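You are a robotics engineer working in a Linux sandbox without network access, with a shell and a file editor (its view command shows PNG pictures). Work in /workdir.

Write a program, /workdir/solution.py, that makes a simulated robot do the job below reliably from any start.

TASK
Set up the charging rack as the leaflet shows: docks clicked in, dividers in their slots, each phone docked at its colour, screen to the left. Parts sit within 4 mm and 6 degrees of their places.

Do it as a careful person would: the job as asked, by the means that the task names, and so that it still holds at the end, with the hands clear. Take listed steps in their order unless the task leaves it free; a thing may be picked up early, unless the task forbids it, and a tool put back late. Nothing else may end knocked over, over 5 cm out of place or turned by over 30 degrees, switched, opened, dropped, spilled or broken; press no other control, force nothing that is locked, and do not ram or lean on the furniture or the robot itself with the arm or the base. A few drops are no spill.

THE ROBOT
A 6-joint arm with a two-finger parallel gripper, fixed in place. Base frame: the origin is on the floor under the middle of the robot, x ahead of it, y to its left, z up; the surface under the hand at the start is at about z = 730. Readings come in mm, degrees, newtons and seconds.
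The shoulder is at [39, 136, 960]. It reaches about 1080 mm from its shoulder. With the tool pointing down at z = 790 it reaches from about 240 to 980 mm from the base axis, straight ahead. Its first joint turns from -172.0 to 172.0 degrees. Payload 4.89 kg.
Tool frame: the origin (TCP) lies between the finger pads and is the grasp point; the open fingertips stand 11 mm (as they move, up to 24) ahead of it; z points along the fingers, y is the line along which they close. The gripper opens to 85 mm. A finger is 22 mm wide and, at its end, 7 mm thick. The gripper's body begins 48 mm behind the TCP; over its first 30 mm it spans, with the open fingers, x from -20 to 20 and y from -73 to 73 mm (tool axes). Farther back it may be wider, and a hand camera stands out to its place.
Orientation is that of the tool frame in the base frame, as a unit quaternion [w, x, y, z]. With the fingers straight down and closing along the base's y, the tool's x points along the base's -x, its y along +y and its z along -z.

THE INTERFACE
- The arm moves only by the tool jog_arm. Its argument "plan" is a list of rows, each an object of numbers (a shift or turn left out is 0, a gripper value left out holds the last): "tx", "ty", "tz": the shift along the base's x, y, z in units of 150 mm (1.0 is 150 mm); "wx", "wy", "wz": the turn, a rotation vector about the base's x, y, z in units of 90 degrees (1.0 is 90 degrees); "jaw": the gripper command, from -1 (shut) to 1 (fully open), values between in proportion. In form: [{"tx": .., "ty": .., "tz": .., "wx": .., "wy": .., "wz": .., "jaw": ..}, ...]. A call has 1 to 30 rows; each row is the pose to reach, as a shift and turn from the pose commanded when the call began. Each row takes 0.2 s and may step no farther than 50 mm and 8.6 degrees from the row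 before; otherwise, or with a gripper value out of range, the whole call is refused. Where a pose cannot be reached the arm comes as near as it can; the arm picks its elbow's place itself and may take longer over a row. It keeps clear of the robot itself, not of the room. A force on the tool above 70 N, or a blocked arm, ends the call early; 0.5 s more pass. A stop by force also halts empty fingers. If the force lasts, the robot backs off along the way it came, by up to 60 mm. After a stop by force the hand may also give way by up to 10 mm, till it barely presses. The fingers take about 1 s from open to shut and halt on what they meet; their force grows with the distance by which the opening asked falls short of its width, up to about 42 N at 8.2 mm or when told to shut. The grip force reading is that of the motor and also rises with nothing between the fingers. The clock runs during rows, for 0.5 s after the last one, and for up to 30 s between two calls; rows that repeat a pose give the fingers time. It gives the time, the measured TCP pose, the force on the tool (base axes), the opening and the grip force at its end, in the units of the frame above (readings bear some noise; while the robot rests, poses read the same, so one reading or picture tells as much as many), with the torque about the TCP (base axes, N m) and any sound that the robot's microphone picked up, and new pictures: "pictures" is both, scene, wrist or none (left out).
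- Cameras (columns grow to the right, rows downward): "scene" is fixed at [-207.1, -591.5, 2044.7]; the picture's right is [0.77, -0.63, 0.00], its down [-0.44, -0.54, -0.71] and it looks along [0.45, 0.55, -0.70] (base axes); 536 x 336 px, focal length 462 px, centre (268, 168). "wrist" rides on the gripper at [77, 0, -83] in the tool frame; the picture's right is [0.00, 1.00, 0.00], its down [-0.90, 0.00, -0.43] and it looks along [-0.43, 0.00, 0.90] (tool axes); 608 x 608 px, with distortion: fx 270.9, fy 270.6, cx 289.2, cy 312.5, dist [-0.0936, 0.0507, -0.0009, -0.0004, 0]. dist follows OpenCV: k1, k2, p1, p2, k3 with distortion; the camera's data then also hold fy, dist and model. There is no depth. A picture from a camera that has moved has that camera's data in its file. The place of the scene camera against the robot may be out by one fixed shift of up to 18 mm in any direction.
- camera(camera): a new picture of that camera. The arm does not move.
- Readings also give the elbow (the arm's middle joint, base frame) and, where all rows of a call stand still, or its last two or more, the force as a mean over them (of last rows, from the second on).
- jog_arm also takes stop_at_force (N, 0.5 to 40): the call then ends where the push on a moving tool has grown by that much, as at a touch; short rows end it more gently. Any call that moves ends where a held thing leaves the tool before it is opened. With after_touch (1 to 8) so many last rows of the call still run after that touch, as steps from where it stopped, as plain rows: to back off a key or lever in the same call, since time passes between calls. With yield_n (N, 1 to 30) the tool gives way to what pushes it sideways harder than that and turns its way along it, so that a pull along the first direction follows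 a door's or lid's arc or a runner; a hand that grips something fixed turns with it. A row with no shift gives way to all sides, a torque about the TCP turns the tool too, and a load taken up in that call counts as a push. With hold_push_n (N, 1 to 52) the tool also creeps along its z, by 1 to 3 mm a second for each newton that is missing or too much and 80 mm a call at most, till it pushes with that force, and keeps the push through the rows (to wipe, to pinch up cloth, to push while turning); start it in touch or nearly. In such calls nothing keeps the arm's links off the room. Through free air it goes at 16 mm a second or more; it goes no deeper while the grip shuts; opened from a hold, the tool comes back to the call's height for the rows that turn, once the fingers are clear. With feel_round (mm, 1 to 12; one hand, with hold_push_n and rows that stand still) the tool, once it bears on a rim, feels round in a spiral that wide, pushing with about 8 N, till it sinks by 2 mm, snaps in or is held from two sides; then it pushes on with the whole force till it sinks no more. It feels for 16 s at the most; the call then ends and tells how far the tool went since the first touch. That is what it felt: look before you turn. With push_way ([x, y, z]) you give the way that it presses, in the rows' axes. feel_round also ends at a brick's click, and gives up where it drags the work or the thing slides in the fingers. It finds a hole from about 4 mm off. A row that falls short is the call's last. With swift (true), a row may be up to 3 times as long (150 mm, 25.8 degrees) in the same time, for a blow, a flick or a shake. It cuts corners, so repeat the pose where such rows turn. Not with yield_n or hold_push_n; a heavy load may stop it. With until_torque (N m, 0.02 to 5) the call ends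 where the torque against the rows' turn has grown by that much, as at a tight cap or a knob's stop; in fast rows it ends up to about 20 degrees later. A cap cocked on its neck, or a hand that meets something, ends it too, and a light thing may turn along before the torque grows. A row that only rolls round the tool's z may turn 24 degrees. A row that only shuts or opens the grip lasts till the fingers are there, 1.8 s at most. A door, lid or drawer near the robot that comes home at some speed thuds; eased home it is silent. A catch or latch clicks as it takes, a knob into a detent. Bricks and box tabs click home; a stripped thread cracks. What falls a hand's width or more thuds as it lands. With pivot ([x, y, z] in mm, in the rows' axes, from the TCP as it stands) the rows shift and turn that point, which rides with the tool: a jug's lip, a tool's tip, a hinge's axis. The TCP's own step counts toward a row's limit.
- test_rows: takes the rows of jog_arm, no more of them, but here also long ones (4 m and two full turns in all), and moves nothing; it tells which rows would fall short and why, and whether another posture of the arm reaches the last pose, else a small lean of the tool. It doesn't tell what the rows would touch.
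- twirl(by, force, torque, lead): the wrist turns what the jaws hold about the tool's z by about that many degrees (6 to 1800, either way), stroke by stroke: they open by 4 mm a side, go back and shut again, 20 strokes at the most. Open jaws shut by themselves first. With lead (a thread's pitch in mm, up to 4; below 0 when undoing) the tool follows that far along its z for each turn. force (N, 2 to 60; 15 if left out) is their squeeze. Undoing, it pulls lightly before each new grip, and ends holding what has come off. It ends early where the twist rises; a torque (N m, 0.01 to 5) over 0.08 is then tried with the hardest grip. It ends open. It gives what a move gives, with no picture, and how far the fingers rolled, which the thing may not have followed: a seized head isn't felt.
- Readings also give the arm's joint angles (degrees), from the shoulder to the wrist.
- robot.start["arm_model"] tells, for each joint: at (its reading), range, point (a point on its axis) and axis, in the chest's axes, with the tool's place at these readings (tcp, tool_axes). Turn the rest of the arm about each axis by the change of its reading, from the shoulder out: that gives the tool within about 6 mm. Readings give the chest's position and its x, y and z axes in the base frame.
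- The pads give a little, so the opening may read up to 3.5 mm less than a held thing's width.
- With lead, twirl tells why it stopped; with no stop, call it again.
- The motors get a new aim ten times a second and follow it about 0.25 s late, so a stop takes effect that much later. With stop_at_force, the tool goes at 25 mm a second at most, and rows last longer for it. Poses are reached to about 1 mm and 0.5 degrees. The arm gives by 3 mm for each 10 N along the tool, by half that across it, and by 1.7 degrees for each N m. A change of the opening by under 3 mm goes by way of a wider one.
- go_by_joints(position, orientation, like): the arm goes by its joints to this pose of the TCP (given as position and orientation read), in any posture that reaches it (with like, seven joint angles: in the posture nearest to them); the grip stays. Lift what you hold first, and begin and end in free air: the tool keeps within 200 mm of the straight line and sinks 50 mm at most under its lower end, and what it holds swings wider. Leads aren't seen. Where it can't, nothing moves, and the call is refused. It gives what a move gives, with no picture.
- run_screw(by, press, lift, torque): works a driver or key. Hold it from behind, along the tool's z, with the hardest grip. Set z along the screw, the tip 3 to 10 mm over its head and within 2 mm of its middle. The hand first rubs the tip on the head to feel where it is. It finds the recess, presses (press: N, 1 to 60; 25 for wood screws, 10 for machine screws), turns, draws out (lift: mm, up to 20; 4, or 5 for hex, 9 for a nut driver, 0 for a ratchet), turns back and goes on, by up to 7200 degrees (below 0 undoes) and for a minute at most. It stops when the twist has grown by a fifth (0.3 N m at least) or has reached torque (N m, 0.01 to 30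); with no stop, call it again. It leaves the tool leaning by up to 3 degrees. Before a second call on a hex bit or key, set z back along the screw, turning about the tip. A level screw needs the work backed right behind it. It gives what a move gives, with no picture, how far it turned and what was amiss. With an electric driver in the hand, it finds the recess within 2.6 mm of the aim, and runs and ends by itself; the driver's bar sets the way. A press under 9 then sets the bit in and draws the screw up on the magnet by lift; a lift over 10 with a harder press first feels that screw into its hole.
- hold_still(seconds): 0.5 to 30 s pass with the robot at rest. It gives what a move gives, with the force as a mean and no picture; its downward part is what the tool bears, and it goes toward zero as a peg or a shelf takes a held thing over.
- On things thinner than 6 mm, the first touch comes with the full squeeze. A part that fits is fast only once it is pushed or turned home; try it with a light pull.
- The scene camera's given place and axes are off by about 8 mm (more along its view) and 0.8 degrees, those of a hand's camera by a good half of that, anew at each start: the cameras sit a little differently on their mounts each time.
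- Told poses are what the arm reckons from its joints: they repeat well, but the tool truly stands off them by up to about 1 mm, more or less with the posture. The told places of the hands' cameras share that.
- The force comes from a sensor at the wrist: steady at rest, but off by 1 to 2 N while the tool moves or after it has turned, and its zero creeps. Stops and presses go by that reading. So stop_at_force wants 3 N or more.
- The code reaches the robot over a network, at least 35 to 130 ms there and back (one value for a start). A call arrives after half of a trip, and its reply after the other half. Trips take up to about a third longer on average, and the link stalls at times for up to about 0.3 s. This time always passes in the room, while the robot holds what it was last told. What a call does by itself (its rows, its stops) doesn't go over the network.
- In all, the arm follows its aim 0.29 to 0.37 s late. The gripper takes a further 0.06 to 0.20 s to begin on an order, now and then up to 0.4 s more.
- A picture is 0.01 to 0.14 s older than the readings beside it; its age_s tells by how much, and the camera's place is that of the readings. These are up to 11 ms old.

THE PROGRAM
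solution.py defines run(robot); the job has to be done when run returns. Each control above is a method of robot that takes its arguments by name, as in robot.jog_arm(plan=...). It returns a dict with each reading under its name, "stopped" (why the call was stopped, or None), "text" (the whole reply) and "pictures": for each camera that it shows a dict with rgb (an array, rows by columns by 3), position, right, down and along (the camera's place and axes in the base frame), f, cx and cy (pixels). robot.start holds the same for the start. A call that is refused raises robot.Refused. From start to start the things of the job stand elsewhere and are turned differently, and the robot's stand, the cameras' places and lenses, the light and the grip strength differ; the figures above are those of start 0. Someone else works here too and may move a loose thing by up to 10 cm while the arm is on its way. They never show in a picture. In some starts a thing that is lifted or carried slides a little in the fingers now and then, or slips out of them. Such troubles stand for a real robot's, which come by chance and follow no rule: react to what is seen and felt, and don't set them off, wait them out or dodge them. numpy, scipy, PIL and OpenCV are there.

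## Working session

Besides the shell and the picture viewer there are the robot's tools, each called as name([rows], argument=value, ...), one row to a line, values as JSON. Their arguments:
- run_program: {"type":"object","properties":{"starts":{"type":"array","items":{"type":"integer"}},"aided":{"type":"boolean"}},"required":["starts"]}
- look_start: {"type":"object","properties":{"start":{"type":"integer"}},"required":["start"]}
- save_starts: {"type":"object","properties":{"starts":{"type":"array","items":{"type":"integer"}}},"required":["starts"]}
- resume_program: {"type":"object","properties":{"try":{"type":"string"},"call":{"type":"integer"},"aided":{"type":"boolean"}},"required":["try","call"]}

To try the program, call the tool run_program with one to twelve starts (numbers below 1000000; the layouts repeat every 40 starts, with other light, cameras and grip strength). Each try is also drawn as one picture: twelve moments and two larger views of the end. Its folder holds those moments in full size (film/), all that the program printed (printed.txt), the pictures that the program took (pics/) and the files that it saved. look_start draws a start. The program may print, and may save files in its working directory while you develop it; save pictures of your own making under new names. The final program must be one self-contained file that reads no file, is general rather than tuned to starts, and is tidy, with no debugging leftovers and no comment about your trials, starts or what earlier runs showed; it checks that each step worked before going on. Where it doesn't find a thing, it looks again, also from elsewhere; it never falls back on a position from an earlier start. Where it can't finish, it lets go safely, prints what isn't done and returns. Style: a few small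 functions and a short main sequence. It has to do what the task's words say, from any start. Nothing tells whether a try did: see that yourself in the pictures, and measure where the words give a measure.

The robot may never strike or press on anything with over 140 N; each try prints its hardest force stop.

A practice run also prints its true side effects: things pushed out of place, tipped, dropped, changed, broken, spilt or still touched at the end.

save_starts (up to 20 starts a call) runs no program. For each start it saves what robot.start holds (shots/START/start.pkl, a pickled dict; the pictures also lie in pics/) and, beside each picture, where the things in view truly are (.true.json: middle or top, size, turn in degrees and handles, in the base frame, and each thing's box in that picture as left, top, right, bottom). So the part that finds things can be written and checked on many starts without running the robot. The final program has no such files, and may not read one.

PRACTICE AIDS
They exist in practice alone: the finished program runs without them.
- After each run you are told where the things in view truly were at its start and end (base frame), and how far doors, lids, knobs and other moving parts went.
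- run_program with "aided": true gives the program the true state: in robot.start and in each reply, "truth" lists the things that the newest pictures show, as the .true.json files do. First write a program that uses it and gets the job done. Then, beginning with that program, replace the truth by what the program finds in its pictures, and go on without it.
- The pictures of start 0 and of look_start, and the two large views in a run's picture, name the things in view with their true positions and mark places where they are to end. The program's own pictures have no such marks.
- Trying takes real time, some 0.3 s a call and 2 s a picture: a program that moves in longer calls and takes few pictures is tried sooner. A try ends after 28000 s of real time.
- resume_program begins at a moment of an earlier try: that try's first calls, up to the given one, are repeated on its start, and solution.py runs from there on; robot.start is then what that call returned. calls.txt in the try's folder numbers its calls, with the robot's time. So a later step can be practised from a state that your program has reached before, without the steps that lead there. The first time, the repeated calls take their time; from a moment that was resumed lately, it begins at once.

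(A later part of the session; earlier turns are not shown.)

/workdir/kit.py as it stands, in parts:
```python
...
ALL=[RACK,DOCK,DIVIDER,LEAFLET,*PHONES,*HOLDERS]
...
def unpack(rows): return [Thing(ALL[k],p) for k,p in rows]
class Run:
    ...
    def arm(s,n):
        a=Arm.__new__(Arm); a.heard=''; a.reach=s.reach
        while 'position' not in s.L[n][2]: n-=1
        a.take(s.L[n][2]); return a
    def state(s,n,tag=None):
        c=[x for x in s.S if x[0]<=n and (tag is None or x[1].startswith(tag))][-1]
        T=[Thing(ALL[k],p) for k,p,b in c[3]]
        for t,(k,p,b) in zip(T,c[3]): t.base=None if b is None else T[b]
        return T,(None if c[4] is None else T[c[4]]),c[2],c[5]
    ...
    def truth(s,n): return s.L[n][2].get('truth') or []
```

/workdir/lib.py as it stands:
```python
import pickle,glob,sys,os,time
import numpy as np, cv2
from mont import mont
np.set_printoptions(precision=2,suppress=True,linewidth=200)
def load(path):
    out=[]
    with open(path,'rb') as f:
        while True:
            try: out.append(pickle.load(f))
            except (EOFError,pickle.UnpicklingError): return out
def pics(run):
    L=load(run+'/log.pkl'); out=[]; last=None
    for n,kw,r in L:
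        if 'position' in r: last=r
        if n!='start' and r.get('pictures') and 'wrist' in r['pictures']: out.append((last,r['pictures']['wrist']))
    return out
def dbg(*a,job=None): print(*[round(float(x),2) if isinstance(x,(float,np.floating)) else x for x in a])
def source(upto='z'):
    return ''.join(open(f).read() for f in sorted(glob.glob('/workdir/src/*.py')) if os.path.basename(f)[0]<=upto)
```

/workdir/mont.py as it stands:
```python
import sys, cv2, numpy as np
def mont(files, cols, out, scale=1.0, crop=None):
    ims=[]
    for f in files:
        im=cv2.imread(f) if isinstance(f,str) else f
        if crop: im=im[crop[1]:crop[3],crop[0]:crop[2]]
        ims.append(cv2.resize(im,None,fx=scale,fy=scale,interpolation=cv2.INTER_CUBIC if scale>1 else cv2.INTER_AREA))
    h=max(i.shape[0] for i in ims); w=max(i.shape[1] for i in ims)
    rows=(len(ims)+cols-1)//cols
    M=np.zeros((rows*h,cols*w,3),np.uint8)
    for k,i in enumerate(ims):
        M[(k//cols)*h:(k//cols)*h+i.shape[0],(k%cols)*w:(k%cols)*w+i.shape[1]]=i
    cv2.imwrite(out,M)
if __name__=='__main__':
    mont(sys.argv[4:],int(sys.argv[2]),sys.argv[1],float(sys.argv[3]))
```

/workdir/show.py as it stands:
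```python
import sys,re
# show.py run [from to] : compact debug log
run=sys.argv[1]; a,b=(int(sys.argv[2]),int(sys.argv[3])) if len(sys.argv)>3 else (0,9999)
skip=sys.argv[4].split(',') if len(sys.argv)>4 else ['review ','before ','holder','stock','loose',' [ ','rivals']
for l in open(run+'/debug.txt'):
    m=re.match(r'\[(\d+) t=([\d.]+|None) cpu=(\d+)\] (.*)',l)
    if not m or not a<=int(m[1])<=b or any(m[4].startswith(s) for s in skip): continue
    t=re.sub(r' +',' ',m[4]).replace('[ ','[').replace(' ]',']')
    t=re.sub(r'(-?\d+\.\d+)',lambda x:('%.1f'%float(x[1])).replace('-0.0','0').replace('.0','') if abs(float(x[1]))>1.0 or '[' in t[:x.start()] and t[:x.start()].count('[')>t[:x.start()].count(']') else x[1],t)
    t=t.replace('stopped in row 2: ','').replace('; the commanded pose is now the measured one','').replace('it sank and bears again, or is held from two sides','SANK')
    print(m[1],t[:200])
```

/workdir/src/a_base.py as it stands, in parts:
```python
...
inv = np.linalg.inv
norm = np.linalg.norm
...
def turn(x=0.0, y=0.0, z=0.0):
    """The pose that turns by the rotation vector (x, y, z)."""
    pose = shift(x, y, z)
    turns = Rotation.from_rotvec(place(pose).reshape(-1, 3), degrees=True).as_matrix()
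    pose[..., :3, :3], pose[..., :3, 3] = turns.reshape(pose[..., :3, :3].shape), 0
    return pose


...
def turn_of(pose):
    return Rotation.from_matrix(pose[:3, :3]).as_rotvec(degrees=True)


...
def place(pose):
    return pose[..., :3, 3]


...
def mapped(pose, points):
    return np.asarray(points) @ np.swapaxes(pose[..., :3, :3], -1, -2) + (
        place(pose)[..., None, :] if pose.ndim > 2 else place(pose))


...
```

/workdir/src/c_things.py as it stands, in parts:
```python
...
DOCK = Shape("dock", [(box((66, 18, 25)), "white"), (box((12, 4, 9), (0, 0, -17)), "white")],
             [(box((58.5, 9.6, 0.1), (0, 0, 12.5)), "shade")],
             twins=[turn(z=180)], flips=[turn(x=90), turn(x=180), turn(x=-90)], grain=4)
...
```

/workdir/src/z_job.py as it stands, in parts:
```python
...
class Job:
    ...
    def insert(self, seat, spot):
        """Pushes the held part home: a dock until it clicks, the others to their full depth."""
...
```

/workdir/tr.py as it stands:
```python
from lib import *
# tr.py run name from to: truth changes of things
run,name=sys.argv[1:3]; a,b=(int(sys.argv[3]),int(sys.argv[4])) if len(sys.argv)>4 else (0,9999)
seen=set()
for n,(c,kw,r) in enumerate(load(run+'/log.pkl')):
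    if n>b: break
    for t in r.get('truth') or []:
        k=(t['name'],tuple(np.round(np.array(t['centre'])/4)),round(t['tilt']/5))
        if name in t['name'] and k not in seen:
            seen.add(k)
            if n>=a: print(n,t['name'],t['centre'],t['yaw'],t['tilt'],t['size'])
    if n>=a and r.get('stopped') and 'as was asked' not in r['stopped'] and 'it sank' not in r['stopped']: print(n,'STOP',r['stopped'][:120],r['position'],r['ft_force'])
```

```bash
cd /workdir && python show.py runs/012_start179 0 800 | cut -c1-150 | grep -vE 'at hover|gripped' | head -150
```

```text
3 rack 0.98
15 calibrated [2.2 3.4 -1.9 -0.2 0.4 -0.3] [730.8 269.6 752.1 -0.1 -0.2 0.2] 0.15 2371
15 labels ['red phone', 'blue phone', 'green phone', 'yellow phone', 'white phone', 'purple phone']
25 survey
25 grasp dock [882.9 445.3 751.6] True 18 34 [-1.3 0. 15.3] [37.4 5. 0.] [0.2 5.2 -0.1]
27 at pick dock [883 445.8 751.5 -0. 0. 37.5] 0.97 0.98
33 lowered 5 [-0.3 0.2 0 0.1 0.1 0.2] 
35 held 0.69 [0.5 -0.2 0 0.1 1.1 0.1]
37 lowered 6 [0 0.2 -0.9 0.2 0.1 0.1] snap
38 lowered 15 [0 0.2 -1 0.2 0.1 0.1] snap
40 grasp dock [887.4 95.1 739] False 66 82 [-0. -20.5 -9.6] [145 -25. 0.] [0. -25. 0.]
43 at pick dock [886.4 95.2 738.9 -49.3 93.8 -93.8] 0.75 0.99
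49 lowered 6 [-0.2 1.3 -0.6 -0.2 -0.4 0.4] snap
51 grasp dock [531.6 269.1 739.] True 66 82 [-0. -11.8 9.3] [0. 30. 0.] [-89.6 -59.9 0.3]
53 at pick dock [533.7 268.8 738.9 -69.3 -69.2 69.2] 0.56 0.96
57 TROUBLE the dock is not in the fingers
67 followed [0.3 0.1 0 -0. -0. -0.1]
67 followed [0.4 0.1 0. 0. 0. 0]
67 followed [0. -0. 0. -0. 0. 0.]
75 reviewed
75 grasp dock [532.3 267.9 739.7] False 66 82 [0. 11.6 0.] [1 4.6 2.1] [0. 0. 0.]
77 at pick dock [533.1 268.3 738.8 74.2 -70.3 -68.2] 0.74 0.94
83 lowered 6 [-0.4 0.5 -1.3 -0.3 -0.1 -0.2] snap
85 grasp dock [532.3 269.6 739.] True 66 82 [0. 11.8 9.3] [0. 30. 0.] [-89.6 -59.9 0.3]
87 at pick dock [531.2 268.5 738.9 69.3 -69.2 -69.2] 0.59 0.96
92 TROUBLE the dock is not in the fingers
102 followed [0 -0.1 0 -0. -0. 0]
102 followed [0 0 0. 0. -0. -0.]
102 followed [0. -0. 0. -0. 0. 0.]
110 reviewed
110 grasp dock [510.9 278.3 739.] True 66 82 [0. 11.9 10] [-20.3 40. -0.] [-89.6 -49.9 0.2]
112 at pick dock [511.5 278.8 738.8 57.9 -84.6 -84.6] 0.59 0.95
119 lowered 5 [-0.5 0 -0.2 -0.2 -0.1 -0.2] snap
121 held 0.88 [-0. 1.7 -0.1 -1 0 0]
123 lowered 6 [-0.3 0.4 8.9 0.2 0.2 -0.1] 
124 felt [0.2 -2 -1.6 -0.6 -0.1 0.2] SANK
125 lowered 15 [0.2 -2 -1.6 -0.6 -0.1 0.3] snappop
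127 grasp dock [838.6 327.4 760.4] True 18 34 [-0. 0. 15.9] [-5.2 0. 0] [0.2 0.2 -0.1]
129 at pick dock [838.1 328 760.4 0 0 -5.1] 0.74 0.98
135 lowered 5 [0.7 -0. -0.6 -0.2 0 0.2] snappop
137 held 0.65 [0 -0.2 -0.1 0.1 1.2 0.1]
139 lowered 6 [0.1 0.5 -0.8 -0.1 0.1 -0.3] snap
140 lowered 15 [0.2 0.5 -0.9 -0.1 0 -0.3] snap
142 grasp dock [833.6 278.2 760.4] True 18 34 [-0. 0. 15.9] [-5.1 0 0] [0.2 0.2 -0.1]
144 at pick dock [833.8 278. 760.5 0. 0 -5.1] 0.75 0.97
150 lowered 5 [0.6 0.1 -0.4 -0.1 -0.1 0] snap
152 held 0.63 [-0.4 -0.2 -0.1 0.1 1.7 0.1]
154 lowered 6 [0.4 0.4 -0.5 -0.1 -0.1 0] snap
155 lowered 15 [0.6 0.4 -1.9 0 -0.2 0] snap
157 grasp dock [829.3 228.2 760.5] True 18 34 [-0. 0. 15.9] [-5.1 0 0.] [0.2 0.2 -0.1]
159 at pick dock [829 228.2 760.7 0 0 -5] 0.81 0.98
165 lowered 5 [0.6 0.5 2.4 0.1 -0.1 0.2] snap
167 held 0.57 [-0.7 -0.3 0 0.1 2.7 0.1]
169 lowered 6 [0.2 -0.3 9.1 0.2 -0.1 0.2] 
170 felt [0.6 0.9 -0.7 0.5 -0.1 0.2] SANK
171 lowered 15 [0.6 0.9 -0.7 0.5 -0.1 0.4] snap
173 grasp dock [824.6 178.3 760.7] True 18 34 [-0. 0. 15.9] [-5 0 0] [0.2 0.2 -0.2]
175 at pick dock [824.5 178.2 760.8 0 0 -5.1] 0.87 0.98
181 lowered 5 [-0.2 0.6 8 0.3 -0.1 0.2] snap
183 held 0.75 [-0.2 -0.2 -0.1 0.1 1.8 0]
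185 lowered 6 [0.2 0.9 -0.5 -0.2 0 -0.2] snap
186 lowered 15 [0.3 0.9 -0.9 0. 0 -0.2] snap
198 reviewed
198 grasp divider [725.7 13 766] True 4 20 [0. -0. 34.4] [-90.4 0 0] [0.2 0.2 -0.2]
200 at pick divider [725 13.4 766.1 0 0 89.7] 0.76 0.9
206 lowered 5 [-0.3 0.6 1.3 -0. 0 0.2] snap
208 held 0.38 [0.6 0.1 0 -0.1 0 0]
210 lowered 6 [-0.1 -0.2 10.8 0 0 -0.4] 
211 felt [-2.2 -0.8 2.9 0.4 -1.6 -0.1] SANK
212 lowered 15 [-2 -1.1 2.1 0.4 -1.6 -0.1] 
214 grasp divider [757 13.3 766.1] True 4 20 [0. -0. 34.4] [-90.3 0 0] [0.2 0.2 -0.2]
216 at pick divider [756.8 13.2 765.9 0 -0. 89.6] 0.7 0.88
222 lowered 5 [-0.3 0 1.1 0 0.2 0.2] 
224 held 0.04 [0.1 0 -0.1 0 -0.6 0]
226 lowered 6 [-0.6 -0.1 -1 0.3 0 -0.3] 
227 lowered 15 [-0.6 -0.2 -1.3 0.3 0 -0.3] 
229 grasp divider [788.8 13 765.9] True 4 20 [0. -0. 34.4] [-90.4 0 0] [0.2 0.2 -0.2]
231 at pick divider [788.8 12.6 765.9 0 0. 89.7] 0.76 0.9
237 lowered 5 [-0.6 -0.7 0.8 0.2 -0.1 -0.1] 
239 held 0.04 [0.6 0.1 0.1 0 0.1 0]
241 lowered 6 [-0.7 -0.1 -1.1 0.1 0 -0.2] 
242 lowered 15 [-0.8 -0.1 -1.5 0.1 0 -0.2] 
244 grasp divider [820.8 12.4 765.9] True 4 20 [0. -0. 34.4] [-90.3 0 0] [0.2 0.2 -0.1]
246 at pick divider [821 12.3 765.9 0 0 89.5] 0.7 0.9
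252 lowered 5 [0.1 -0.3 0.5 -0.1 0 0.2] 
254 held 0.15 [0 0.1 0.1 -0.1 3.5 0.1]
256 lowered 6 [-0.3 -0.4 -0.9 0 0.1 0.1] 
257 lowered 15 [-0.5 -0.5 -1.1 0.1 0.1 0.1] 
259 grasp divider [853 12.1 765.9] True 4 20 [0. -0. 34.4] [-90.5 0 -0.] [0.2 0.2 -0.1]
261 at pick divider [853.1 11.9 766 0. 0 89.4] 0.73 0.9
267 lowered 5 [-0. 0.1 0 0.1 0.3 0.1] 
269 held 0.22 [0.2 0 0.1 -0.1 2.3 0]
271 lowered 6 [-0.6 -0.1 -0.9 0.1 0.4 0.1] 
272 lowered 15 [-0.7 -0.2 -1.1 0.1 0.3 0.1] 
274 grasp divider [885.1 11.5 766] True 4 20 [0. -0. 34.4] [-90.6 0 0] [0.2 0.2 -0.2]
276 at pick divider [885.3 11.7 766.8 0 0 89.4] 0.7 0.89
282 lowered 5 [-0.7 0.1 3.4 -0.2 0 0.1] 
284 held 0.17 [0.7 0 -0.1 0 2.6 0]
286 lowered 6 [-0.8 -0.1 -0.9 -0.4 0.1 -0.3] 
287 lowered 15 [-1.3 0 -1.5 -0.3 0.1 -0.3] 
289 grasp divider [917.3 11.3 766.8] True 4 20 [0. -0. 34.4] [-90.6 0 0] [0.2 0.2 -0.2]
291 at pick divider [917.3 11.5 766.8 0 0 89.4] 0.74 0.88
297 lowered 5 [-0.4 0.5 6 -0.1 0.1 0] 
299 held 0.71 [0.7 0.1 0 0 0.8 0]
301 lowered 6 [-0.7 -0.7 -1.4 -0.1 0.3 0] 
302 lowered 15 [-0.8 -0.4 -1.8 -0.2 0.4 0] 
314 reviewed
314 grasp red phone [836.9 539.6 796] True 9 25 [-9.9 0. 57.3] [95.5 25 0] [0.2 25.2 -0.2]
316 at pick red phone [837 540.1 796.4 0 0 95.4] 0.67 0.93
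322 lowered 5 [0.7 0.1 0.9 0.1 0.1 0.1] 
324 held 0.72 [-2 -0.1 0 0 -0.8 0.1]
326 lowered 6 [0.2 0.7 15.4 0 -0.3 0] 
327 felt [0.5 0.1 0 0.8 -2 -0.5] SANK
328 lowered 15 [0.9 0.6 -0.1 0.9 -2.5 -0.5] 
330 grasp blue phone [711.5 528.2 796.4] True 9 25 [-0. 0. 56.5] [95.4 0 0] [0.3 0.2 -0.2]
332 at pick blue phone [711.5 527.6 796.7 0 0 95.8] 0.67 0.95
338 lowered 5 [-0.1 -0.1 1 0 0.2 0.1] snap
340 held 0.68 [-3.2 0 0 0 0.4 0]
342 lowered 6 [0.1 0.1 16.3 0.2 -0.4 0.1] 
343 felt [-4.9 -1.6 11.3 0.7 -0.7 -0.1] 
344 lowered 15 [-6.3 -1.2 8.9 0.7 -0.5 0] 
347 lowered 5 [-0.3 0.6 -0.9 0 0.3 0] 
349 held 0.18 [0.8 0. 0 0.1 0.2 0]
351 lowered 6 [0.3 0.1 10.4 0.3 0 -0.1] 
352 lowered 20 [0.3 0.4 8.8 0.3 -0.2 -0.1] 
355 lowered 5 [0.6 0.2 -1.7 0 0.1 -0.1] 
357 held 0.29 [1 0 0 0.1 -0.2 0]
359 lowered 6 [0.1 0.2 10.4 0. 0.1 -0.1] 
360 lowered 25 [0.5 0.2 4.6 0.1 0.1 -0.1] 
361 TROUBLE the blue phone does not go in
363 lowered 6 [0.4 0.4 5.8 0.3 0.2 0.1] 
375 reviewed
375 grasp blue phone [759.3 626.7 743.6] False 58 74 [0. 18.4 -29.3] [55.4 13.3 -4.5] [-45. 20. 0.]
377 at pick blue phone [759.3 627.3 745.1 79.2 -29.2 -25.2] 0.81 0.66
383 lowered 6 [-0.2 0.5 -0.6 -0.1 0 -0.2] 
385 grasp blue phone [531.5 268.9 734.5] True 58 74 [0. 15.8 58.6] [135. -55. -0.] [-89.8 35.2 0.2]
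388 at pick blue phone [531.9 267 734.4 42.4 -100.3 -100.3] 0.63 0.68
395 lowered 5 [0. -0.4 -0.1 0 0 0.2] 
397 held 0.52 [0.1 0.6 0.1 0.1 0.1 0.]
399 lowered 6 [0.6 -0.3 16.4 -0.1 0 -0.3] 
400 felt [-3 -1. 15.5 -0.4 -1.2 0.1] 
401 lowered 15 [-3.3 -0.7 8.9 -0.5 -0.9 -0.1] 
404 lowered 5 [-0.4 0.5 -9.5 -0.1 0.1 0] 
406 held 0.31 [0 -0.4 1.1 0.9 0 0.]
408 lowered 6 [0.1 -0.6 15.1 -0.1 0.1 -0.1] 
409 felt [-1.6 1.4 2.5 -2.4 -1.4 -0.1] SANK
410 lowered 20 [-0.7 3.4 -5 -2.4 -2 0] 
412 grasp green phone [920.4 548.7 796.8] True 58 74 [0. 2 53.9] [5.8 35 0] [-89.8 35.2 0.2]
414 at pick green phone [920.9 548.1 797.3 0. 0 95.6] 0.7 0.66
420 lowered 5 [-0.6 -0.9 0.3 -0.1 0.2 -0.1] 
```

```bash
cd /workdir && ./py tr.py runs/012_start179 divider 200 216 | tail -12; ./py tr.py runs/012_start179 'blue phone' 330 420; ./py tr.py runs/012_start179 'red phone' 316 330;  ./py tr.py runs/012_start179 'dock' 40 126
```

```text
204 black divider [724.0, 15.0, 808.0] 0.0 0 [4.0, 70.0, 62.0]
205 black divider [728.0, 410.0, 812.0] 90.0 1 [4.0, 70.0, 62.0]
206 black divider [728.0, 410.0, 783.0] 90.0 0 [4.0, 70.0, 62.0]
207 black divider [728.0, 410.0, 795.0] 90.0 0 [4.0, 70.0, 62.0]
209 black divider [729.0, 420.0, 790.0] 90.0 0 [4.0, 70.0, 62.0]
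210 black divider [728.0, 420.0, 782.0] 90.0 3 [4.0, 70.0, 62.0]
211 black divider [729.0, 420.0, 776.0] 90.0 12 [4.0, 70.0, 62.0]
336 small blue phone [712.0, 529.0, 838.0] 6.0 0 [9.0, 58.0, 122.0]
337 small blue phone [732.0, 336.0, 862.0] -90.0 1 [9.0, 58.0, 122.0]
338 small blue phone [732.0, 336.0, 837.0] -90.0 1 [9.0, 58.0, 122.0]
339 small blue phone [732.0, 336.0, 849.0] -90.0 1 [9.0, 58.0, 122.0]
341 small blue phone [734.0, 345.0, 844.0] -90.0 1 [9.0, 58.0, 122.0]
342 small blue phone [734.0, 345.0, 837.0] -90.0 1 [9.0, 58.0, 122.0]
343 small blue phone [734.0, 344.0, 834.0] -90.0 9 [9.0, 58.0, 122.0]
344 small blue phone [733.0, 344.0, 834.0] -90.0 12 [9.0, 58.0, 122.0]
345 small blue phone [734.0, 341.0, 868.0] -90.0 12 [9.0, 58.0, 122.0]
346 small blue phone [739.0, 338.0, 867.0] -90.0 11 [9.0, 58.0, 122.0]
347 small blue phone [739.0, 338.0, 841.0] -90.0 11 [9.0, 58.0, 122.0]
348 small blue phone [739.0, 338.0, 852.0] -90.0 11 [9.0, 58.0, 122.0]
350 small blue phone [740.0, 345.0, 848.0] -90.0 11 [9.0, 58.0, 122.0]
351 small blue phone [740.0, 345.0, 834.0] -90.0 11 [9.0, 58.0, 122.0]
352 small blue phone [740.0, 345.0, 835.0] -90.0 12 [9.0, 58.0, 122.0]
353 small blue phone [740.0, 345.0, 868.0] -90.0 12 [9.0, 58.0, 122.0]
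360 small blue phone [738.0, 345.0, 836.0] -90.0 13 [9.0, 58.0, 122.0]
361 small blue phone [738.0, 345.0, 875.0] -90.0 14 [9.0, 58.0, 122.0]
362 small blue phone [709.0, 535.0, 851.0] 6.0 14 [9.0, 58.0, 122.0]
363 small blue phone [710.0, 535.0, 814.0] 6.0 14 [9.0, 58.0, 122.0]
364 small blue phone [748.0, 629.0, 758.0] -27.0 88 [9.0, 58.0, 122.0]
365 small blue phone [759.0, 627.0, 745.0] -85.0 97 [9.0, 58.0, 122.0]
381 small blue phone [760.0, 628.0, 786.0] -84.0 97 [9.0, 58.0, 122.0]
382 small blue phone [531.0, 269.0, 774.0] -67.0 88 [9.0, 58.0, 122.0]
383 small blue phone [531.0, 269.0, 735.0] -164.0 90 [9.0, 58.0, 122.0]
393 small blue phone [577.0, 347.0, 856.0] -29.0 156 [9.0, 58.0, 122.0]
394 small blue phone [731.0, 338.0, 863.0] -89.0 179 [9.0, 58.0, 122.0]
395 small blue phone [731.0, 338.0, 837.0] -89.0 179 [9.0, 58.0, 122.0]
396 small blue phone [730.0, 339.0, 849.0] -89.0 179 [9.0, 58.0, 122.0]
398 small blue phone [730.0, 345.0, 845.0] -90.0 179 [9.0, 58.0, 122.0]
399 small blue phone [731.0, 346.0, 837.0] -90.0 180 [9.0, 58.0, 122.0]
400 small blue phone [728.0, 346.0, 838.0] -89.0 178 [9.0, 58.0, 122.0]
402 small blue phone [728.0, 346.0, 874.0] -89.0 178 [9.0, 58.0, 122.0]
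403 small blue phone [730.0, 339.0, 873.0] -89.0 178 [9.0, 58.0, 122.0]
404 small blue phone [731.0, 339.0, 839.0] -89.0 178 [9.0, 58.0, 122.0]
405 small blue phone [731.0, 339.0, 851.0] -89.0 178 [9.0, 58.0, 122.0]
407 small blue phone [731.0, 346.0, 846.0] -89.0 178 [9.0, 58.0, 122.0]
409 small blue phone [729.0, 347.0, 826.0] -89.0 177 [9.0, 58.0, 122.0]
320 small red phone [836.0, 540.0, 838.0] 5.0 0 [9.0, 58.0, 122.0]
321 small red phone [729.0, 386.0, 862.0] -90.0 0 [9.0, 58.0, 122.0]
322 small red phone [730.0, 386.0, 837.0] -90.0 0 [9.0, 58.0, 122.0]
323 small red phone [729.0, 386.0, 849.0] -90.0 0 [9.0, 58.0, 122.0]
325 small red phone [731.0, 395.0, 844.0] -90.0 1 [9.0, 58.0, 122.0]
326 small red phone [731.0, 395.0, 836.0] -90.0 1 [9.0, 58.0, 122.0]
327 small red phone [731.0, 395.0, 820.0] -90.0 1 [9.0, 58.0, 122.0]
328 small red phone [730.0, 395.0, 820.0] -90.0 0 [9.0, 58.0, 122.0]
57 STOP stopped in row 11: the held thing left the tool; the commanded pose is now the measured one [524.2, 269.1, 789.8] [-0.1, -0.9, 0.1]
92 STOP stopped in row 6: the held thing left the tool; the commanded pose is now the measured one [523.2, 278.3, 796.6] [0.2, 0.3, 0.4]
```

```bash
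cd /workdir && python show.py runs/012_start179 412 800 | cut -c1-150 | grep -vE 'at hover|gripped' | head -90
```

```text
412 grasp green phone [920.4 548.7 796.8] True 58 74 [0. 2 53.9] [5.8 35 0] [-89.8 35.2 0.2]
414 at pick green phone [920.9 548.1 797.3 0. 0 95.6] 0.7 0.66
420 lowered 5 [-0.6 -0.9 0.3 -0.1 0.2 -0.1] 
422 held 0.61 [0 -0.5 0.1 0.2 0. 0.]
424 lowered 6 [0.1 0.8 14.8 0.2 -0.1 -0.2] 
425 felt [-1.9 -3.2 -1.3 -0.2 -0.9 -0.2] 
426 lowered 15 [-0.9 -2.2 -8 -0.2 -1 0.2] 
429 lowered 5 [0.5 0.1 -7.9 -0.3 0.1 0.1] 
431 held 0.64 [0 0.6 0.1 0.2 0 0.]
433 lowered 6 [-0.6 -0.3 16.9 0.3 0.3 0.1] 
434 felt [3.1 1.8 16.2 0.4 0.2 0.1] 
435 lowered 20 [3.8 3.2 -4.5 0.1 0.1 0.2] 
437 grasp yellow phone [753.7 531.6 797.3] True 9 25 [-0. 0. 56.5] [95.6 0 0] [0.3 0.1 -0.2]
440 at pick yellow phone [753.3 531.3 797.1 0. 0 95.9] 0.67 0.95
446 lowered 5 [1.3 -0.8 30.5 0 0.1 -0.2] 
448 held 0.49 [-1.5 -0.1 0 0.2 -2.2 0.1]
450 lowered 6 [0.1 -0.4 14.1 0 0 -0.1] 
451 felt [2.3 4.3 13.8 -0.1 -0.1 0.3] 
452 lowered 15 [2.3 4.2 12.2 -0.1 0 0.3] 
455 lowered 5 [0.2 -0.5 -6.9 -0.1 -0.1 -0.1] 
457 held 0.38 [-3.4 0 0 0.1 -1.9 0]
459 lowered 6 [0.5 -0.1 17.2 -0.1 -0.1 -0.1] 
460 felt [5.5 -1.7 16.9 0.1 -0.2 -0.] 
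461 lowered 20 [5.9 -3 5.5 -0.2 -0.2 -0.] 
464 lowered 5 [-0.5 0.3 -9.8 0.3 0.1 -0.] 
466 held 0.35 [-2.3 0 0 0 -2.1 0]
468 lowered 6 [0.5 -0.1 13.8 -0.3 0 -0.] 
469 felt [5.6 -1.9 13.5 0 -0.2 0] 
470 lowered 25 [8.2 -1.9 -4.1 0.1 -0.5 0] 
472 grasp white phone [878.7 544.3 797.1] True 58 74 [0. 0.7 37.4] [5.9 25 0] [-89.8 25.1 0.1]
474 at pick white phone [878.6 544.2 797.7 -0. 0 95.4] 0.74 0.54
480 lowered 5 [-0.1 -0.8 -10 -0.4 0 0] 
482 held 0.19 [0 0.7 -0.2 1.4 0 -0.]
484 lowered 6 [0.7 0.2 2. 0.4 0 0.1] 
485 lowered 15 [0.7 1.8 0.6 0.4 0 0.1] 
487 grasp purple phone [794.9 536.4 797.6] True 9 25 [-1.9 0. 57.4] [95.4 5 0] [0.2 5.2 -0.1]
490 at pick purple phone [795.5 535.6 797.3 0 0 95.6] 0.8 0.91
496 lowered 5 [0.5 0.1 5.2 0 0.1 0] 
498 held 0.7 [-2.8 0 0 0 -0.5 0]
500 lowered 6 [-0.7 -0.1 17.1 0 -0.3 0] 
501 felt [-5.3 1.6 12.1 -0.1 -0.3 -1.2] 
502 lowered 15 [-4.9 2.3 9.4 -0.3 -0.5 -1] 
505 lowered 5 [0.2 -0.1 -3.8 0 -0.1 0] 
507 held 0.4 [1.2 0 0 0 0.2 0]
509 lowered 6 [0.7 0.6 11.4 0.1 -0.2 0] 
510 lowered 20 [-0.1 0.3 9.9 0 -0.1 0] 
513 lowered 5 [0.9 -0.2 -1.7 0 -0.1 0] 
515 held 0.33 [2 -0.1 0 0.1 0.6 0]
517 lowered 6 [-0.3 -0.5 17.1 -0.2 0.2 -0.1] 
518 felt [-0.6 1.3 11 -0.4 -0.2 0.1] SANK
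519 lowered 25 [-0.7 1.9 -6.9 -0.5 -0.5 0] 
571 reviewed
571 TROUBLE no divider can be grasped
621 reviewed
621 TROUBLE no divider can be grasped
671 reviewed
671 TROUBLE no divider can be grasped
721 reviewed
```

```bash
cd /workdir && cat lib.py py; cat > tmp/cm.py <<'E'
from kit import *
np.set_printoptions(precision=2,suppress=True,linewidth=200)
R=Run(sys.argv[1]); a,b=int(sys.argv[2]),int(sys.argv[3])
cmd=R.arm(0).tool
for n,(c,kw,r) in enumerate(R.L):
    if c!='jog_arm': continue
    row=kw['plan'][-1]; g=lambda k:row.get(k,0)
    new=turn(g('wx')*90,g('wy')*90,g('wz')*90)@cmd; new[:3,3]=cmd[:3,3]+150*np.array([g('tx'),g('ty'),g('tz')])
    cmd=new; m=R.arm(n).tool
    e=np.r_[place(m)-place(cmd),turn_of(m@inv(cmd))]
    rs='commanded pose is now' in r['text']
    if a<=n<=b: print(n,len(kw['plan']),kw.get('stop_at_force',''),e,'RESET' if rs else '',r['ft_force'],r['torque'],r['finger_gap'],r['time'])
    if rs: cmd=m
print(R.L[b][2]['text'][:1500])
E
./py tmp/cm.py 012_start179 196 242
```

```text
import pickle,glob,sys,os,time
import numpy as np, cv2
from mont import mont
np.set_printoptions(precision=2,suppress=True,linewidth=200)
def load(path):
    out=[]
    with open(path,'rb') as f:
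        while True:
            try: out.append(pickle.load(f))
            except (EOFError,pickle.UnpicklingError): return out
def pics(run):
    L=load(run+'/log.pkl'); out=[]; last=None
    for n,kw,r in L:
        if 'position' in r: last=r
        if n!='start' and r.get('pictures') and 'wrist' in r['pictures']: out.append((last,r['pictures']['wrist']))
    return out
def dbg(*a,job=None): print(*[round(float(x),2) if isinstance(x,(float,np.floating)) else x for x in a])
def source(upto='z'):
    return ''.join(open(f).read() for f in sorted(glob.glob('/workdir/src/*.py')) if os.path.basename(f)[0]<=upto)
#!/bin/sh
cd /workdir; PYTHONPATH=/workdir:$PYTHONPATH exec python -W ignore "$@"
197 14  [ 0.49  0.99 51.74  0.08  0.16 -0.03]  [3.0, -0.8, 0.3] [0.06, 0.45, 0.09] 85.1 486.5
199 22  [ 0.96  1.14 51.71  0.29 -0.07 -0.2 ]  [-3.2, 0.9, -1.2] [-0.07, -0.53, 0.0] 20.1 496.8
201 3  [ 0.72  0.68 51.44  0.22 -0.29 -0.4 ]  [-4.3, 0.2, -1.2] [0.05, -0.68, 0.02] 20.1 498.8
202 9 10 [ 0.57  0.72 51.16 -0.17 -0.02 -0.12]  [0.1, 0.5, 0.2] [-0.08, -0.02, 0.0] 20.1 501.2
203 1  [ 0.57  0.72 51.16 -0.17 -0.02 -0.12]  [0.6, 0.3, 0.4] [-0.06, 0.04, 0.0] 4.0 502.7
204 11 20 [ 0.67  1.32 51.06 -0.17 -0.02 -0.12]  [-0.6, 0.0, -0.8] [0.01, -0.08, 0.0] 4.0 505.6
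205 24  [ 0.97  0.81 51.3   0.02 -0.08  0.11]  [3.6, 0.4, 1.0] [-0.13, 0.59, -0.01] 4.0 511.5
206 10 5 [ 0.97  0.71 62.3   0.02 -0.19  0.11]  [0.5, -0.6, 0.5] [0.1, 0.01, 0.01] 4.0 513.6
207 3  [ 1.07  0.61 62.3   0.02 -0.08  0.11]  [0.5, -1.2, -0.8] [0.16, 0.07, -0.02] 4.0 514.9
209 3  [ 0.77  0.78 62.23 -0.    0.01 -0.25]  [1.2, -0.9, 0.2] [0.11, 0.18, -0.01] 4.0 516.8
210 8 6 [ 1.07  0.88 83.06 -0.   -0.1  -0.25]  [-0.6, 0.6, -1.0] [-0.08, -0.08, 0.01] 4.0 518.2
211 2  [ 4.27  1.68 75.16 -0.35  1.5  -0.03] RESET [-0.9, 0.5, 0.5] [-0.1, -0.12, 0.01] 4.0 524.9
212 6 15 [-0.2   0.3  15.14  0.    0.   -0.  ]  [-0.1, 0.0, 0.1] [0.02, -0.02, 0.0] 4.0 526.2
213 1  [-0.1   0.3  15.34  0.    0.   -0.  ]  [0.3, -0.3, 0.5] [0.06, 0.05, 0.0] 20.1 527.5
214 6  [-0.22 -0.55 15.16  0.    0.   -0.  ]  [0.1, 0.2, -0.3] [-0.01, 0.04, -0.02] 20.1 529.4
215 14  [-0.55 -0.16 15.68  0.01  0.18 -0.04]  [-4.6, 0.5, -1.8] [-0.01, -0.72, 0.01] 20.1 533.3
217 3  [-0.48  0.27 15.58  0.02  0.36  0.23]  [-4.2, -0.3, -1.3] [0.09, -0.69, 0.0] 20.1 535.2
218 9 10 [-0.02  0.21 15.69  0.2  -0.11  0.02]  [0.6, 0.4, -0.2] [-0.06, 0.08, -0.01] 20.1 537.7
219 1  [-0.22  0.21 15.59  0.12 -0.02 -0.06]  [-0.1, 0.8, 0.0] [-0.09, 0.13, -0.02] 4.0 539.0
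220 11 20 [-0.32  0.41 15.49  0.2  -0.11  0.02]  [0.5, -0.4, -0.8] [0.06, 0.05, 0.01] 4.0 541.9
221 24  [-0.43  0.27 15.7   0.08 -0.05  0.22]  [4.2, 0.5, 1.0] [-0.14, 0.69, -0.01] 4.0 547.7
222 10 5 [-0.13  0.47 26.47  0.08 -0.05  0.22]  [0.0, -1.2, 1.4] [0.2, -0.03, -0.01] 4.0 549.9
223 3  [-0.33  0.37 26.47  0.08 -0.05  0.22]  [-0.2, -1.2, -0.5] [0.18, -0.03, 0.03] 4.0 551.2
225 3  [-0.26  0.24 26.21 -0.21  0.04 -0.11]  [-0.4, -1.6, -0.6] [0.22, -0.06, 0.02] 4.0 553.1
226 8 6 [ 0.24  0.64 35.24 -0.21 -0.08 -0.11]  [-0.2, 1.4, 1.7] [-0.14, -0.08, -0.02] 4.0 555.0
227 5 15 [ 0.24  0.74 46.98 -0.21 -0.08 -0.11]  [-0.1, -0.4, 1.0] [0.07, 0.01, 0.02] 4.0 556.4
228 1  [ 0.24  0.74 46.88 -0.21 -0.08 -0.11]  [-0.1, -0.5, 0.0] [0.07, -0.02, 0.02] 20.1 557.5
229 6  [ 0.36  0.2  46.28 -0.21 -0.08 -0.11]  [0.3, -0.7, -1.5] [0.1, 0.03, 0.01] 20.1 559.4
230 14  [ 0.14  0.57 46.78  0.02  0.14 -0.24]  [-4.3, 0.5, -1.6] [-0.02, -0.7, 0.01] 20.1 563.5
232 3  [ 0.33  0.54 46.28  0.27  0.07 -0.08]  [-3.9, -0.3, -2.1] [0.1, -0.64, -0.01] 20.1 565.4
233 9 10 [ 0.91  0.51 47.18  0.12  0.4   0.08]  [0.0, 0.4, -0.6] [-0.04, 0.0, 0.01] 20.1 567.9
234 1  [ 0.91  0.31 46.08 -0.37  0.08  0.08]  [-0.3, -0.1, 0.1] [-0.01, 0.05, -0.02] 4.0 569.2
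235 11 20 [ 0.61  0.51 46.78 -0.37  0.08  0.08]  [0.1, -0.1, -0.9] [0.01, 0.0, -0.01] 4.0 572.1
236 24  [ 0.32  0.98 46.88  0.1   0.07 -0.02]  [4.7, -0.4, 0.7] [0.01, 0.75, 0.01] 4.0 577.8
237 10 5 [ 1.22  1.28 57.34 -0.25 -0.28 -0.02]  [-0.1, 0.0, 1.0] [0.02, -0.06, -0.01] 4.0 580.1
238 3  [ 0.22  0.68 57.64 -0.25 -0.28 -0.02]  [-0.4, -0.3, -0.7] [0.03, -0.07, -0.04] 4.0 581.3
240 3  [ 0.75  0.26 57.76 -0.44 -0.19 -0.12]  [-0.2, -0.1, 0.1] [0.0, -0.02, 0.0] 4.0 583.3
241 8 6 [ 0.85  0.86 66.68 -0.32 -0.31 -0.23]  [0.1, 0.8, 0.5] [-0.04, 0.01, -0.01] 4.0 585.2
242 5 15 [ 1.05  0.86 78.2  -0.32 -0.31 -0.23]  [-0.5, 0.1, 0.8] [0.09, -0.11, -0.04] 4.0 586.5
time: 586.5
position: [731.6, 320.3, 803.8]
orientation: [0.002, 0.0, 1.0, -0.002]
ft_force: [-0.5, 0.1, 0.8]
torque: [0.09, -0.11, -0.04]
finger_gap: 4.0
grasp_force: 17.1
joint angles: [15.2, 45.4, 0.0, 77.6, 123.1, 90.3, 15.3]
elbow: [350.0, 85.9, 1258.8]
joints allow a turn about the tool's z of: [160.0, -190.0]
chest position: [-0.0, -0.1, 960.0]
chest axes: [[1.0, 0.0, 0.0], [0.0, 1.0, 0.0], [0.0, 0.0, 1.0]]
stopped in row 4: the force on the tool changed by as much as was asked; the commanded pose now lies on the row's line, as far along as the tool got
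```

```bash
cd /workdir && cat > tmp/hd.py <<'E'
from kit import *
for name in sys.argv[1:]:
    R=Run(name); print(name, [(n,r['heard']) for n,(c,kw,r) in enumerate(R.L) if r.get('heard')])
    print(sorted({(round(r['finger_gap']),round(r['grasp_force'])) for c,kw,r in R.L if r.get('grasp_force',0)>5}))
E
./py tmp/hd.py 012_start179 012_start162; ./py tr.py runs/012_start179 'green phone' 412 440; python - <<'E'
import sys; sys.path.insert(0,'/workdir')
from lib import *
L=load('/workdir/runs/012_start179/log.pkl')
for n in (123,124,125,126): print(n,L[n][1] if len(str(L[n][1]))<200 else '',[l for l in L[n][2]['text'].split('\n') if not l.startswith(('chest','joint','elbow','orient'))])
E
```

```text
012_start179 [(37, 'snap'), (124, 'snap'), (125, 'pop'), (139, 'snap'), (154, 'snap'), (170, 'snap'), (185, 'snap'), (338, 'snap')]
[(4, 16), (4, 17), (4, 18), (9, 20), (9, 21), (9, 22), (18, 17), (18, 18), (18, 19), (18, 20), (18, 21), (58, 18), (58, 19), (58, 20), (66, 17), (66, 19), (66, 20)]
012_start162 [(37, 'snap'), (53, 'snap'), (68, 'snap'), (84, 'snap'), (99, 'snap'), (114, 'snap')]
[(4, 39), (4, 40), (4, 41), (9, 43), (9, 44), (18, 38), (18, 39), (18, 40), (18, 43), (18, 44), (58, 38), (58, 39), (58, 40), (58, 41)]
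418 small green phone [921.0, 548.0, 838.0] 5.0 0 [9.0, 58.0, 122.0]
419 small green phone [730.0, 285.0, 862.0] -90.0 0 [9.0, 58.0, 122.0]
420 small green phone [730.0, 285.0, 837.0] -90.0 1 [9.0, 58.0, 122.0]
421 small green phone [731.0, 285.0, 849.0] -90.0 1 [9.0, 58.0, 122.0]
423 small green phone [731.0, 294.0, 844.0] -90.0 1 [9.0, 58.0, 122.0]
424 small green phone [731.0, 295.0, 835.0] -90.0 0 [9.0, 58.0, 122.0]
425 small green phone [729.0, 293.0, 821.0] -90.0 3 [9.0, 58.0, 122.0]
426 small green phone [729.0, 294.0, 820.0] -90.0 2 [9.0, 58.0, 122.0]
427 small green phone [726.0, 293.0, 861.0] -90.0 2 [9.0, 58.0, 122.0]
428 small green phone [731.0, 288.0, 871.0] -90.0 2 [9.0, 58.0, 122.0]
429 small green phone [731.0, 288.0, 837.0] -90.0 2 [9.0, 58.0, 122.0]
430 small green phone [731.0, 288.0, 847.0] -90.0 2 [9.0, 58.0, 122.0]
432 small green phone [730.0, 296.0, 844.0] -90.0 2 [9.0, 58.0, 122.0]
433 small green phone [730.0, 296.0, 837.0] -90.0 2 [9.0, 58.0, 122.0]
434 small green phone [734.0, 298.0, 837.0] -89.0 2 [9.0, 58.0, 122.0]
435 small green phone [734.0, 298.0, 840.0] -90.0 2 [9.0, 58.0, 122.0]
436 small green phone [733.0, 241.0, 807.0] -94.0 86 [9.0, 58.0, 122.0]
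437 small green phone [733.0, 242.0, 805.0] -92.0 90 [9.0, 58.0, 122.0]
123  ['time: 350.4', 'position: [730.4, 331.3, 783.4]', 'ft_force: [0.3, 0.7, 1.0]', 'torque: [-0.15, 0.03, -0.01]', 'finger_gap: 66.0', 'grasp_force: 19.2', "stopped in row 4: the force on the tool changed by as much as was asked; the commanded pose now lies on the row's line, as far along as the tool got"]
124 {'plan': [{'tz': 0}, {'tz': 0}], 'hold_push_n': 15, 'feel_round': 5, 'push_way': [0, 0, -1]} ['time: 355.4', 'position: [730.1, 333.6, 772.7]', 'ft_force: [0.1, 1.3, 1.3]', 'mean force: [-0.47, 0.68, 7.82]', 'torque: [-0.19, -0.08, -0.06]', 'finger_gap: 66.0', 'grasp_force: 19.6', 'the tool went since the first touch: [-0.4, 2.4, -10.5]', 'heard: snap', 'stopped in row 2: it sank and bears again, or is held from two sides; the commanded pose is now the measured one']
125  ['time: 356.7', 'position: [730.1, 333.6, 772.7]', 'ft_force: [1.0, 0.0, 0.7]', 'torque: [0.09, 0.03, 0.08]', 'finger_gap: 66.0', 'grasp_force: 19.3', 'heard: pop', "stopped in row 4: the force on the tool changed by as much as was asked; the commanded pose now lies on the row's line, as far along as the tool got"]
126 {'plan': [{'jaw': 0.9294117647058824}]} ['time: 358.0', 'position: [730.1, 333.6, 772.7]', 'ft_force: [0.7, -0.1, 0.0]', 'mean force: [0.75, -0.36, 0.08]', 'torque: [0.0, 0.05, 0.07]', 'finger_gap: 82.5', 'grasp_force: 0.1']
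```

View /workdir/runs/012_start179/film.png

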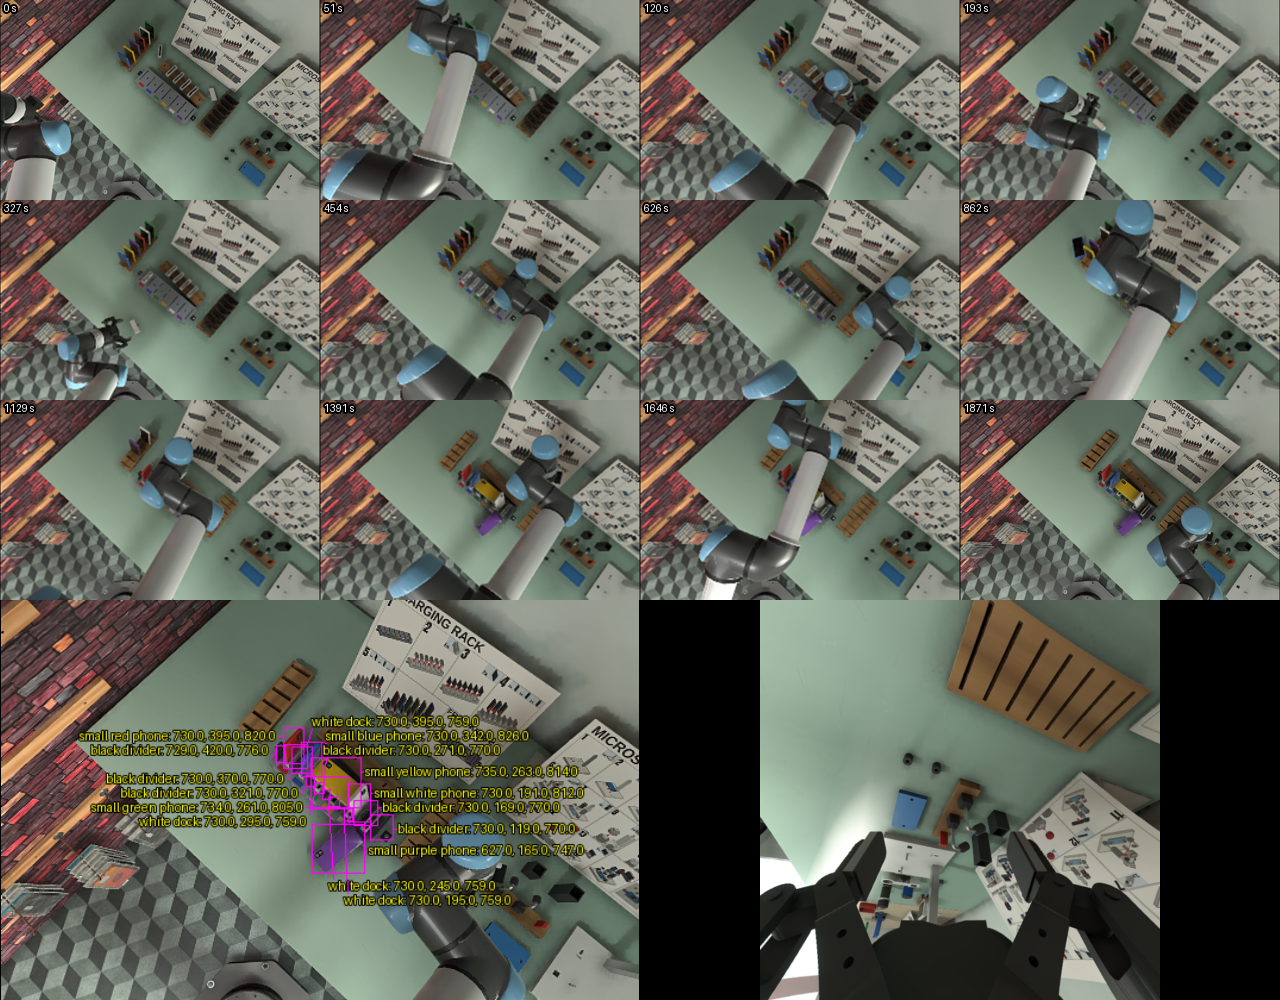

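```bash
cd /workdir && cat > tmp/eb.py <<'E'
from kit import *
import re
# error budget: believed vs true part centre at the touch-off (first attempt only)
rows=[]
for d in sorted(glob.glob('runs/011_*')+glob.glob('runs/012_*')):
    R=Run(d); lines=open(d+'/debug.txt').read().split('\n')
    grips=[int(re.match(r'\[(\d+)',l)[1]) for l in lines if '] gripped' in l]
    rack0=R.state(15)[0][0].pose if R.S[0][0]<=15 else None
    if rack0 is None: rack0=unpack([(k,p) for k,p,b in R.S[0][3]])[0].pose
    truerack=np.round(place(rack0)[:2]/10)*10
    for g in grips:
        hov=[s for s in R.S if s[0]>g and s[1].startswith('at hover')]
        if not hov or any(g<g2<hov[0][0] for g2 in grips): continue
        n=hov[0][0]
        pk=[s for s in R.S if s[0]<g and s[1].startswith('at pick')][-1]; bp=[s for s in R.S if s[0]<g and s[1].startswith('before pick')][-1]
        i=hov[0][4]; 
        if i is None or i>=len(pk[3]): continue
        shape=ALL[pk[3][i][0]]; inh=pk[3][i][2] is not None
        P=pk[3][i][1]; P0=bp[3][i][1]; Tg=R.arm(g).tool; Th=R.arm(n).tool
        width=hov[0][5][1]
        nm={'dock':'dock','divider':'divider'}.get(shape.name,shape.name)
        out=[]
        def carry(P,rot):
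            H=inv(Tg)@P   # part in tool frame
            ax=np.abs(H[1,:3]).argmax(); s=np.sign(H[1,ax])
            tip=Rotation.align_vectors([[0,s,0]],[H[:3,ax]])[0].as_rotvec(degrees=True)
            H=turn(*tip)@H if shape.size[ax]<20 else H
            H[1,3]=0
            return Th@H
        B=carry(P,1); B0=carry(P0,1)
        tr=[t for t in R.truth(n) if nm in t['name']]
        if not tr: continue
        t=min(tr,key=lambda t:norm(np.array(t['centre'])-place(B)))
        if norm(np.array(t['centre'])-place(B))>20: continue
        rk=hov[0][3][0][1]
        c=place(B)-(4.5*B[:3,2] if shape is DOCK else 0); c0=place(B0)-(4.5*B0[:3,2] if shape is DOCK else 0)
        def rel(rk,c): return mapped(inv(rk),c)[:2]-(np.array(t['centre'][:2])-truerack)
        old=[s for s in R.S if s[0]==n and s[1].startswith('before hover')][0]; O=old[3][i][1]; co=place(O)-(4.5*O[:3,2] if shape is DOCK else 0)
        rows.append((d[5:],n,shape.name[-5:],width,inh,*rel(rk,c),*rel(rack0,c),*rel(rk,c0),*rel(rk,co),c[2]-t['centre'][2],t['tilt'],*(c-t['centre'])[:2]))
for kind in ('dock','vider','phone'):
  for wide in (0,1):
    A=np.array([r[5:] for r in rows if r[2]==kind and (r[3]>30)==wide and r[4]],float)
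    if len(A): print(kind,'wide' if wide else 'thin',len(A),'mean',A.mean(0),'\n      rms',np.sqrt((A**2).mean(0)))
print('slides',[(r[0],r[1],r[2],round(r[13],1),r[14]) for r in rows if abs(r[13])>2 or r[14]>1])
for d in sorted({r[0] for r in rows}):
    print(d,' '.join('%s(%.1f %.1f)'%(r[2][0],r[5],r[6]) for r in rows if r[0]==d))
E
./py tmp/eb.py
```

```text
dock thin 14 mean [ 0.54  0.43  0.48  0.21  0.32  0.43  0.52  0.43 -0.73  0.29  0.51  0.02] 
      rms [0.7  0.68 0.6  0.57 0.63 0.68 0.67 0.68 0.88 0.53 0.84 0.48]
vider thin 39 mean [ 0.58  0.13  0.69  0.08  0.42  0.13  0.56  0.13 -0.44  0.21  0.56 -0.02] 
      rms [0.85 0.39 0.99 0.45 1.02 0.39 0.84 0.39 1.46 0.45 0.86 0.52]
phone thin 7 mean [-0.61  0.22 -0.52  0.44 -0.26  0.22 -0.66  0.23  0.21  0.29 -0.39  0.17] 
      rms [0.89 0.36 0.9  0.57 0.7  0.36 0.91 0.37 3.25 0.53 0.82 0.42]
phone wide 5 mean [ 0.    1.73 -0.02  1.37  0.    1.76  0.01  1.77  0.41  2.    0.05  1.08] 
      rms [0.5  2.03 0.6  1.82 0.5  2.06 0.5  2.13 0.64 4.05 0.34 1.63]
slides [('011_start120', 33, 'dock', np.float64(-1.6), 3), ('011_start120', 211, 'vider', np.float64(-2.1), 0), ('011_start126', 46, 'dock', np.float64(0.1), 5), ('011_start126', 149, 'vider', np.float64(2.7), 0), ('011_start126', 240, 'vider', np.float64(-3.9), 1), ('011_start157', 45, 'dock', np.float64(-0.5), 9), ('011_start157', 87, 'dock', np.float64(-0.1), 11), ('011_start157', 129, 'dock', np.float64(-2.1), 11), ('011_start157', 164, 'dock', np.float64(-0.4), 12), ('012_start179', 284, 'vider', np.float64(2.9), 0), ('012_start179', 299, 'vider', np.float64(5.9), 0), ('012_start179', 397, 'phone', np.float64(-0.3), 179), ('012_start179', 448, 'phone', np.float64(-6.5), 0), ('012_start179', 482, 'phone', np.float64(1.1), 9), ('012_start179', 498, 'phone', np.float64(5.5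), 0)]
011_start120 d(0.4 0.5) d(0.5 0.6) d(-0.1 0.2) v(0.6 0.3) v(0.5 0.4) v(1.0 0.4) v(0.8 0.6) v(1.2 0.3) v(1.2 0.1) v(1.0 -0.1)
011_start126 d(0.3 0.4) d(0.2 -0.5) d(0.4 0.1) v(0.3 0.6) v(0.9 -0.3) v(0.1 0.3) v(0.5 -0.3) v(1.5 -0.2) v(0.0 -0.7) v(0.5 -0.4) v(1.5 0.3)
011_start139 d(0.9 -0.0) d(1.4 0.0) d(0.8 -0.1) v(-0.1 0.3) v(-0.3 0.4) v(-0.2 0.2) v(0.2 -0.4) v(-0.8 -0.3) v(-0.2 -0.2) v(0.3 0.1)
011_start157 d(-0.6 2.1) d(-0.4 4.1) d(-0.2 3.5) d(-0.2 2.0) d(-0.9 0.1) d(0.3 -0.1) v(0.3 0.6) v(-0.3 -0.1) v(-0.2 0.0) v(-0.4 -0.1)
012_start161 d(-0.1 -0.4) d(0.9 0.9) d(1.5 0.5) d(0.7 1.7)
012_start162 d(0.7 0.5) d(0.2 0.7) d(0.1 0.6) v(0.5 0.3) v(1.1 -0.4) v(0.5 -0.4) v(1.2 0.2) v(0.9 0.6) v(1.5 0.4) v(1.3 -0.2) p(-0.0 0.9) p(-0.8 -0.1) p(0.6 1.1) p(-0.3 0.1) p(0.4 1.2) p(-0.1 -0.2)
012_start179 d(0.4 0.6) d(0.4 0.5) d(0.5 0.8) v(1.1 0.7) v(0.3 0.7) v(0.4 0.1) v(1.3 0.4) v(1.5 0.6) v(1.8 0.2) v(1.0 0.4) p(-0.7 0.3) p(-1.7 0.4) p(-0.7 -1.0) p(-0.8 1.6) p(0.4 0.4) p(-0.2 3.8) p(-1.1 0.6)
```

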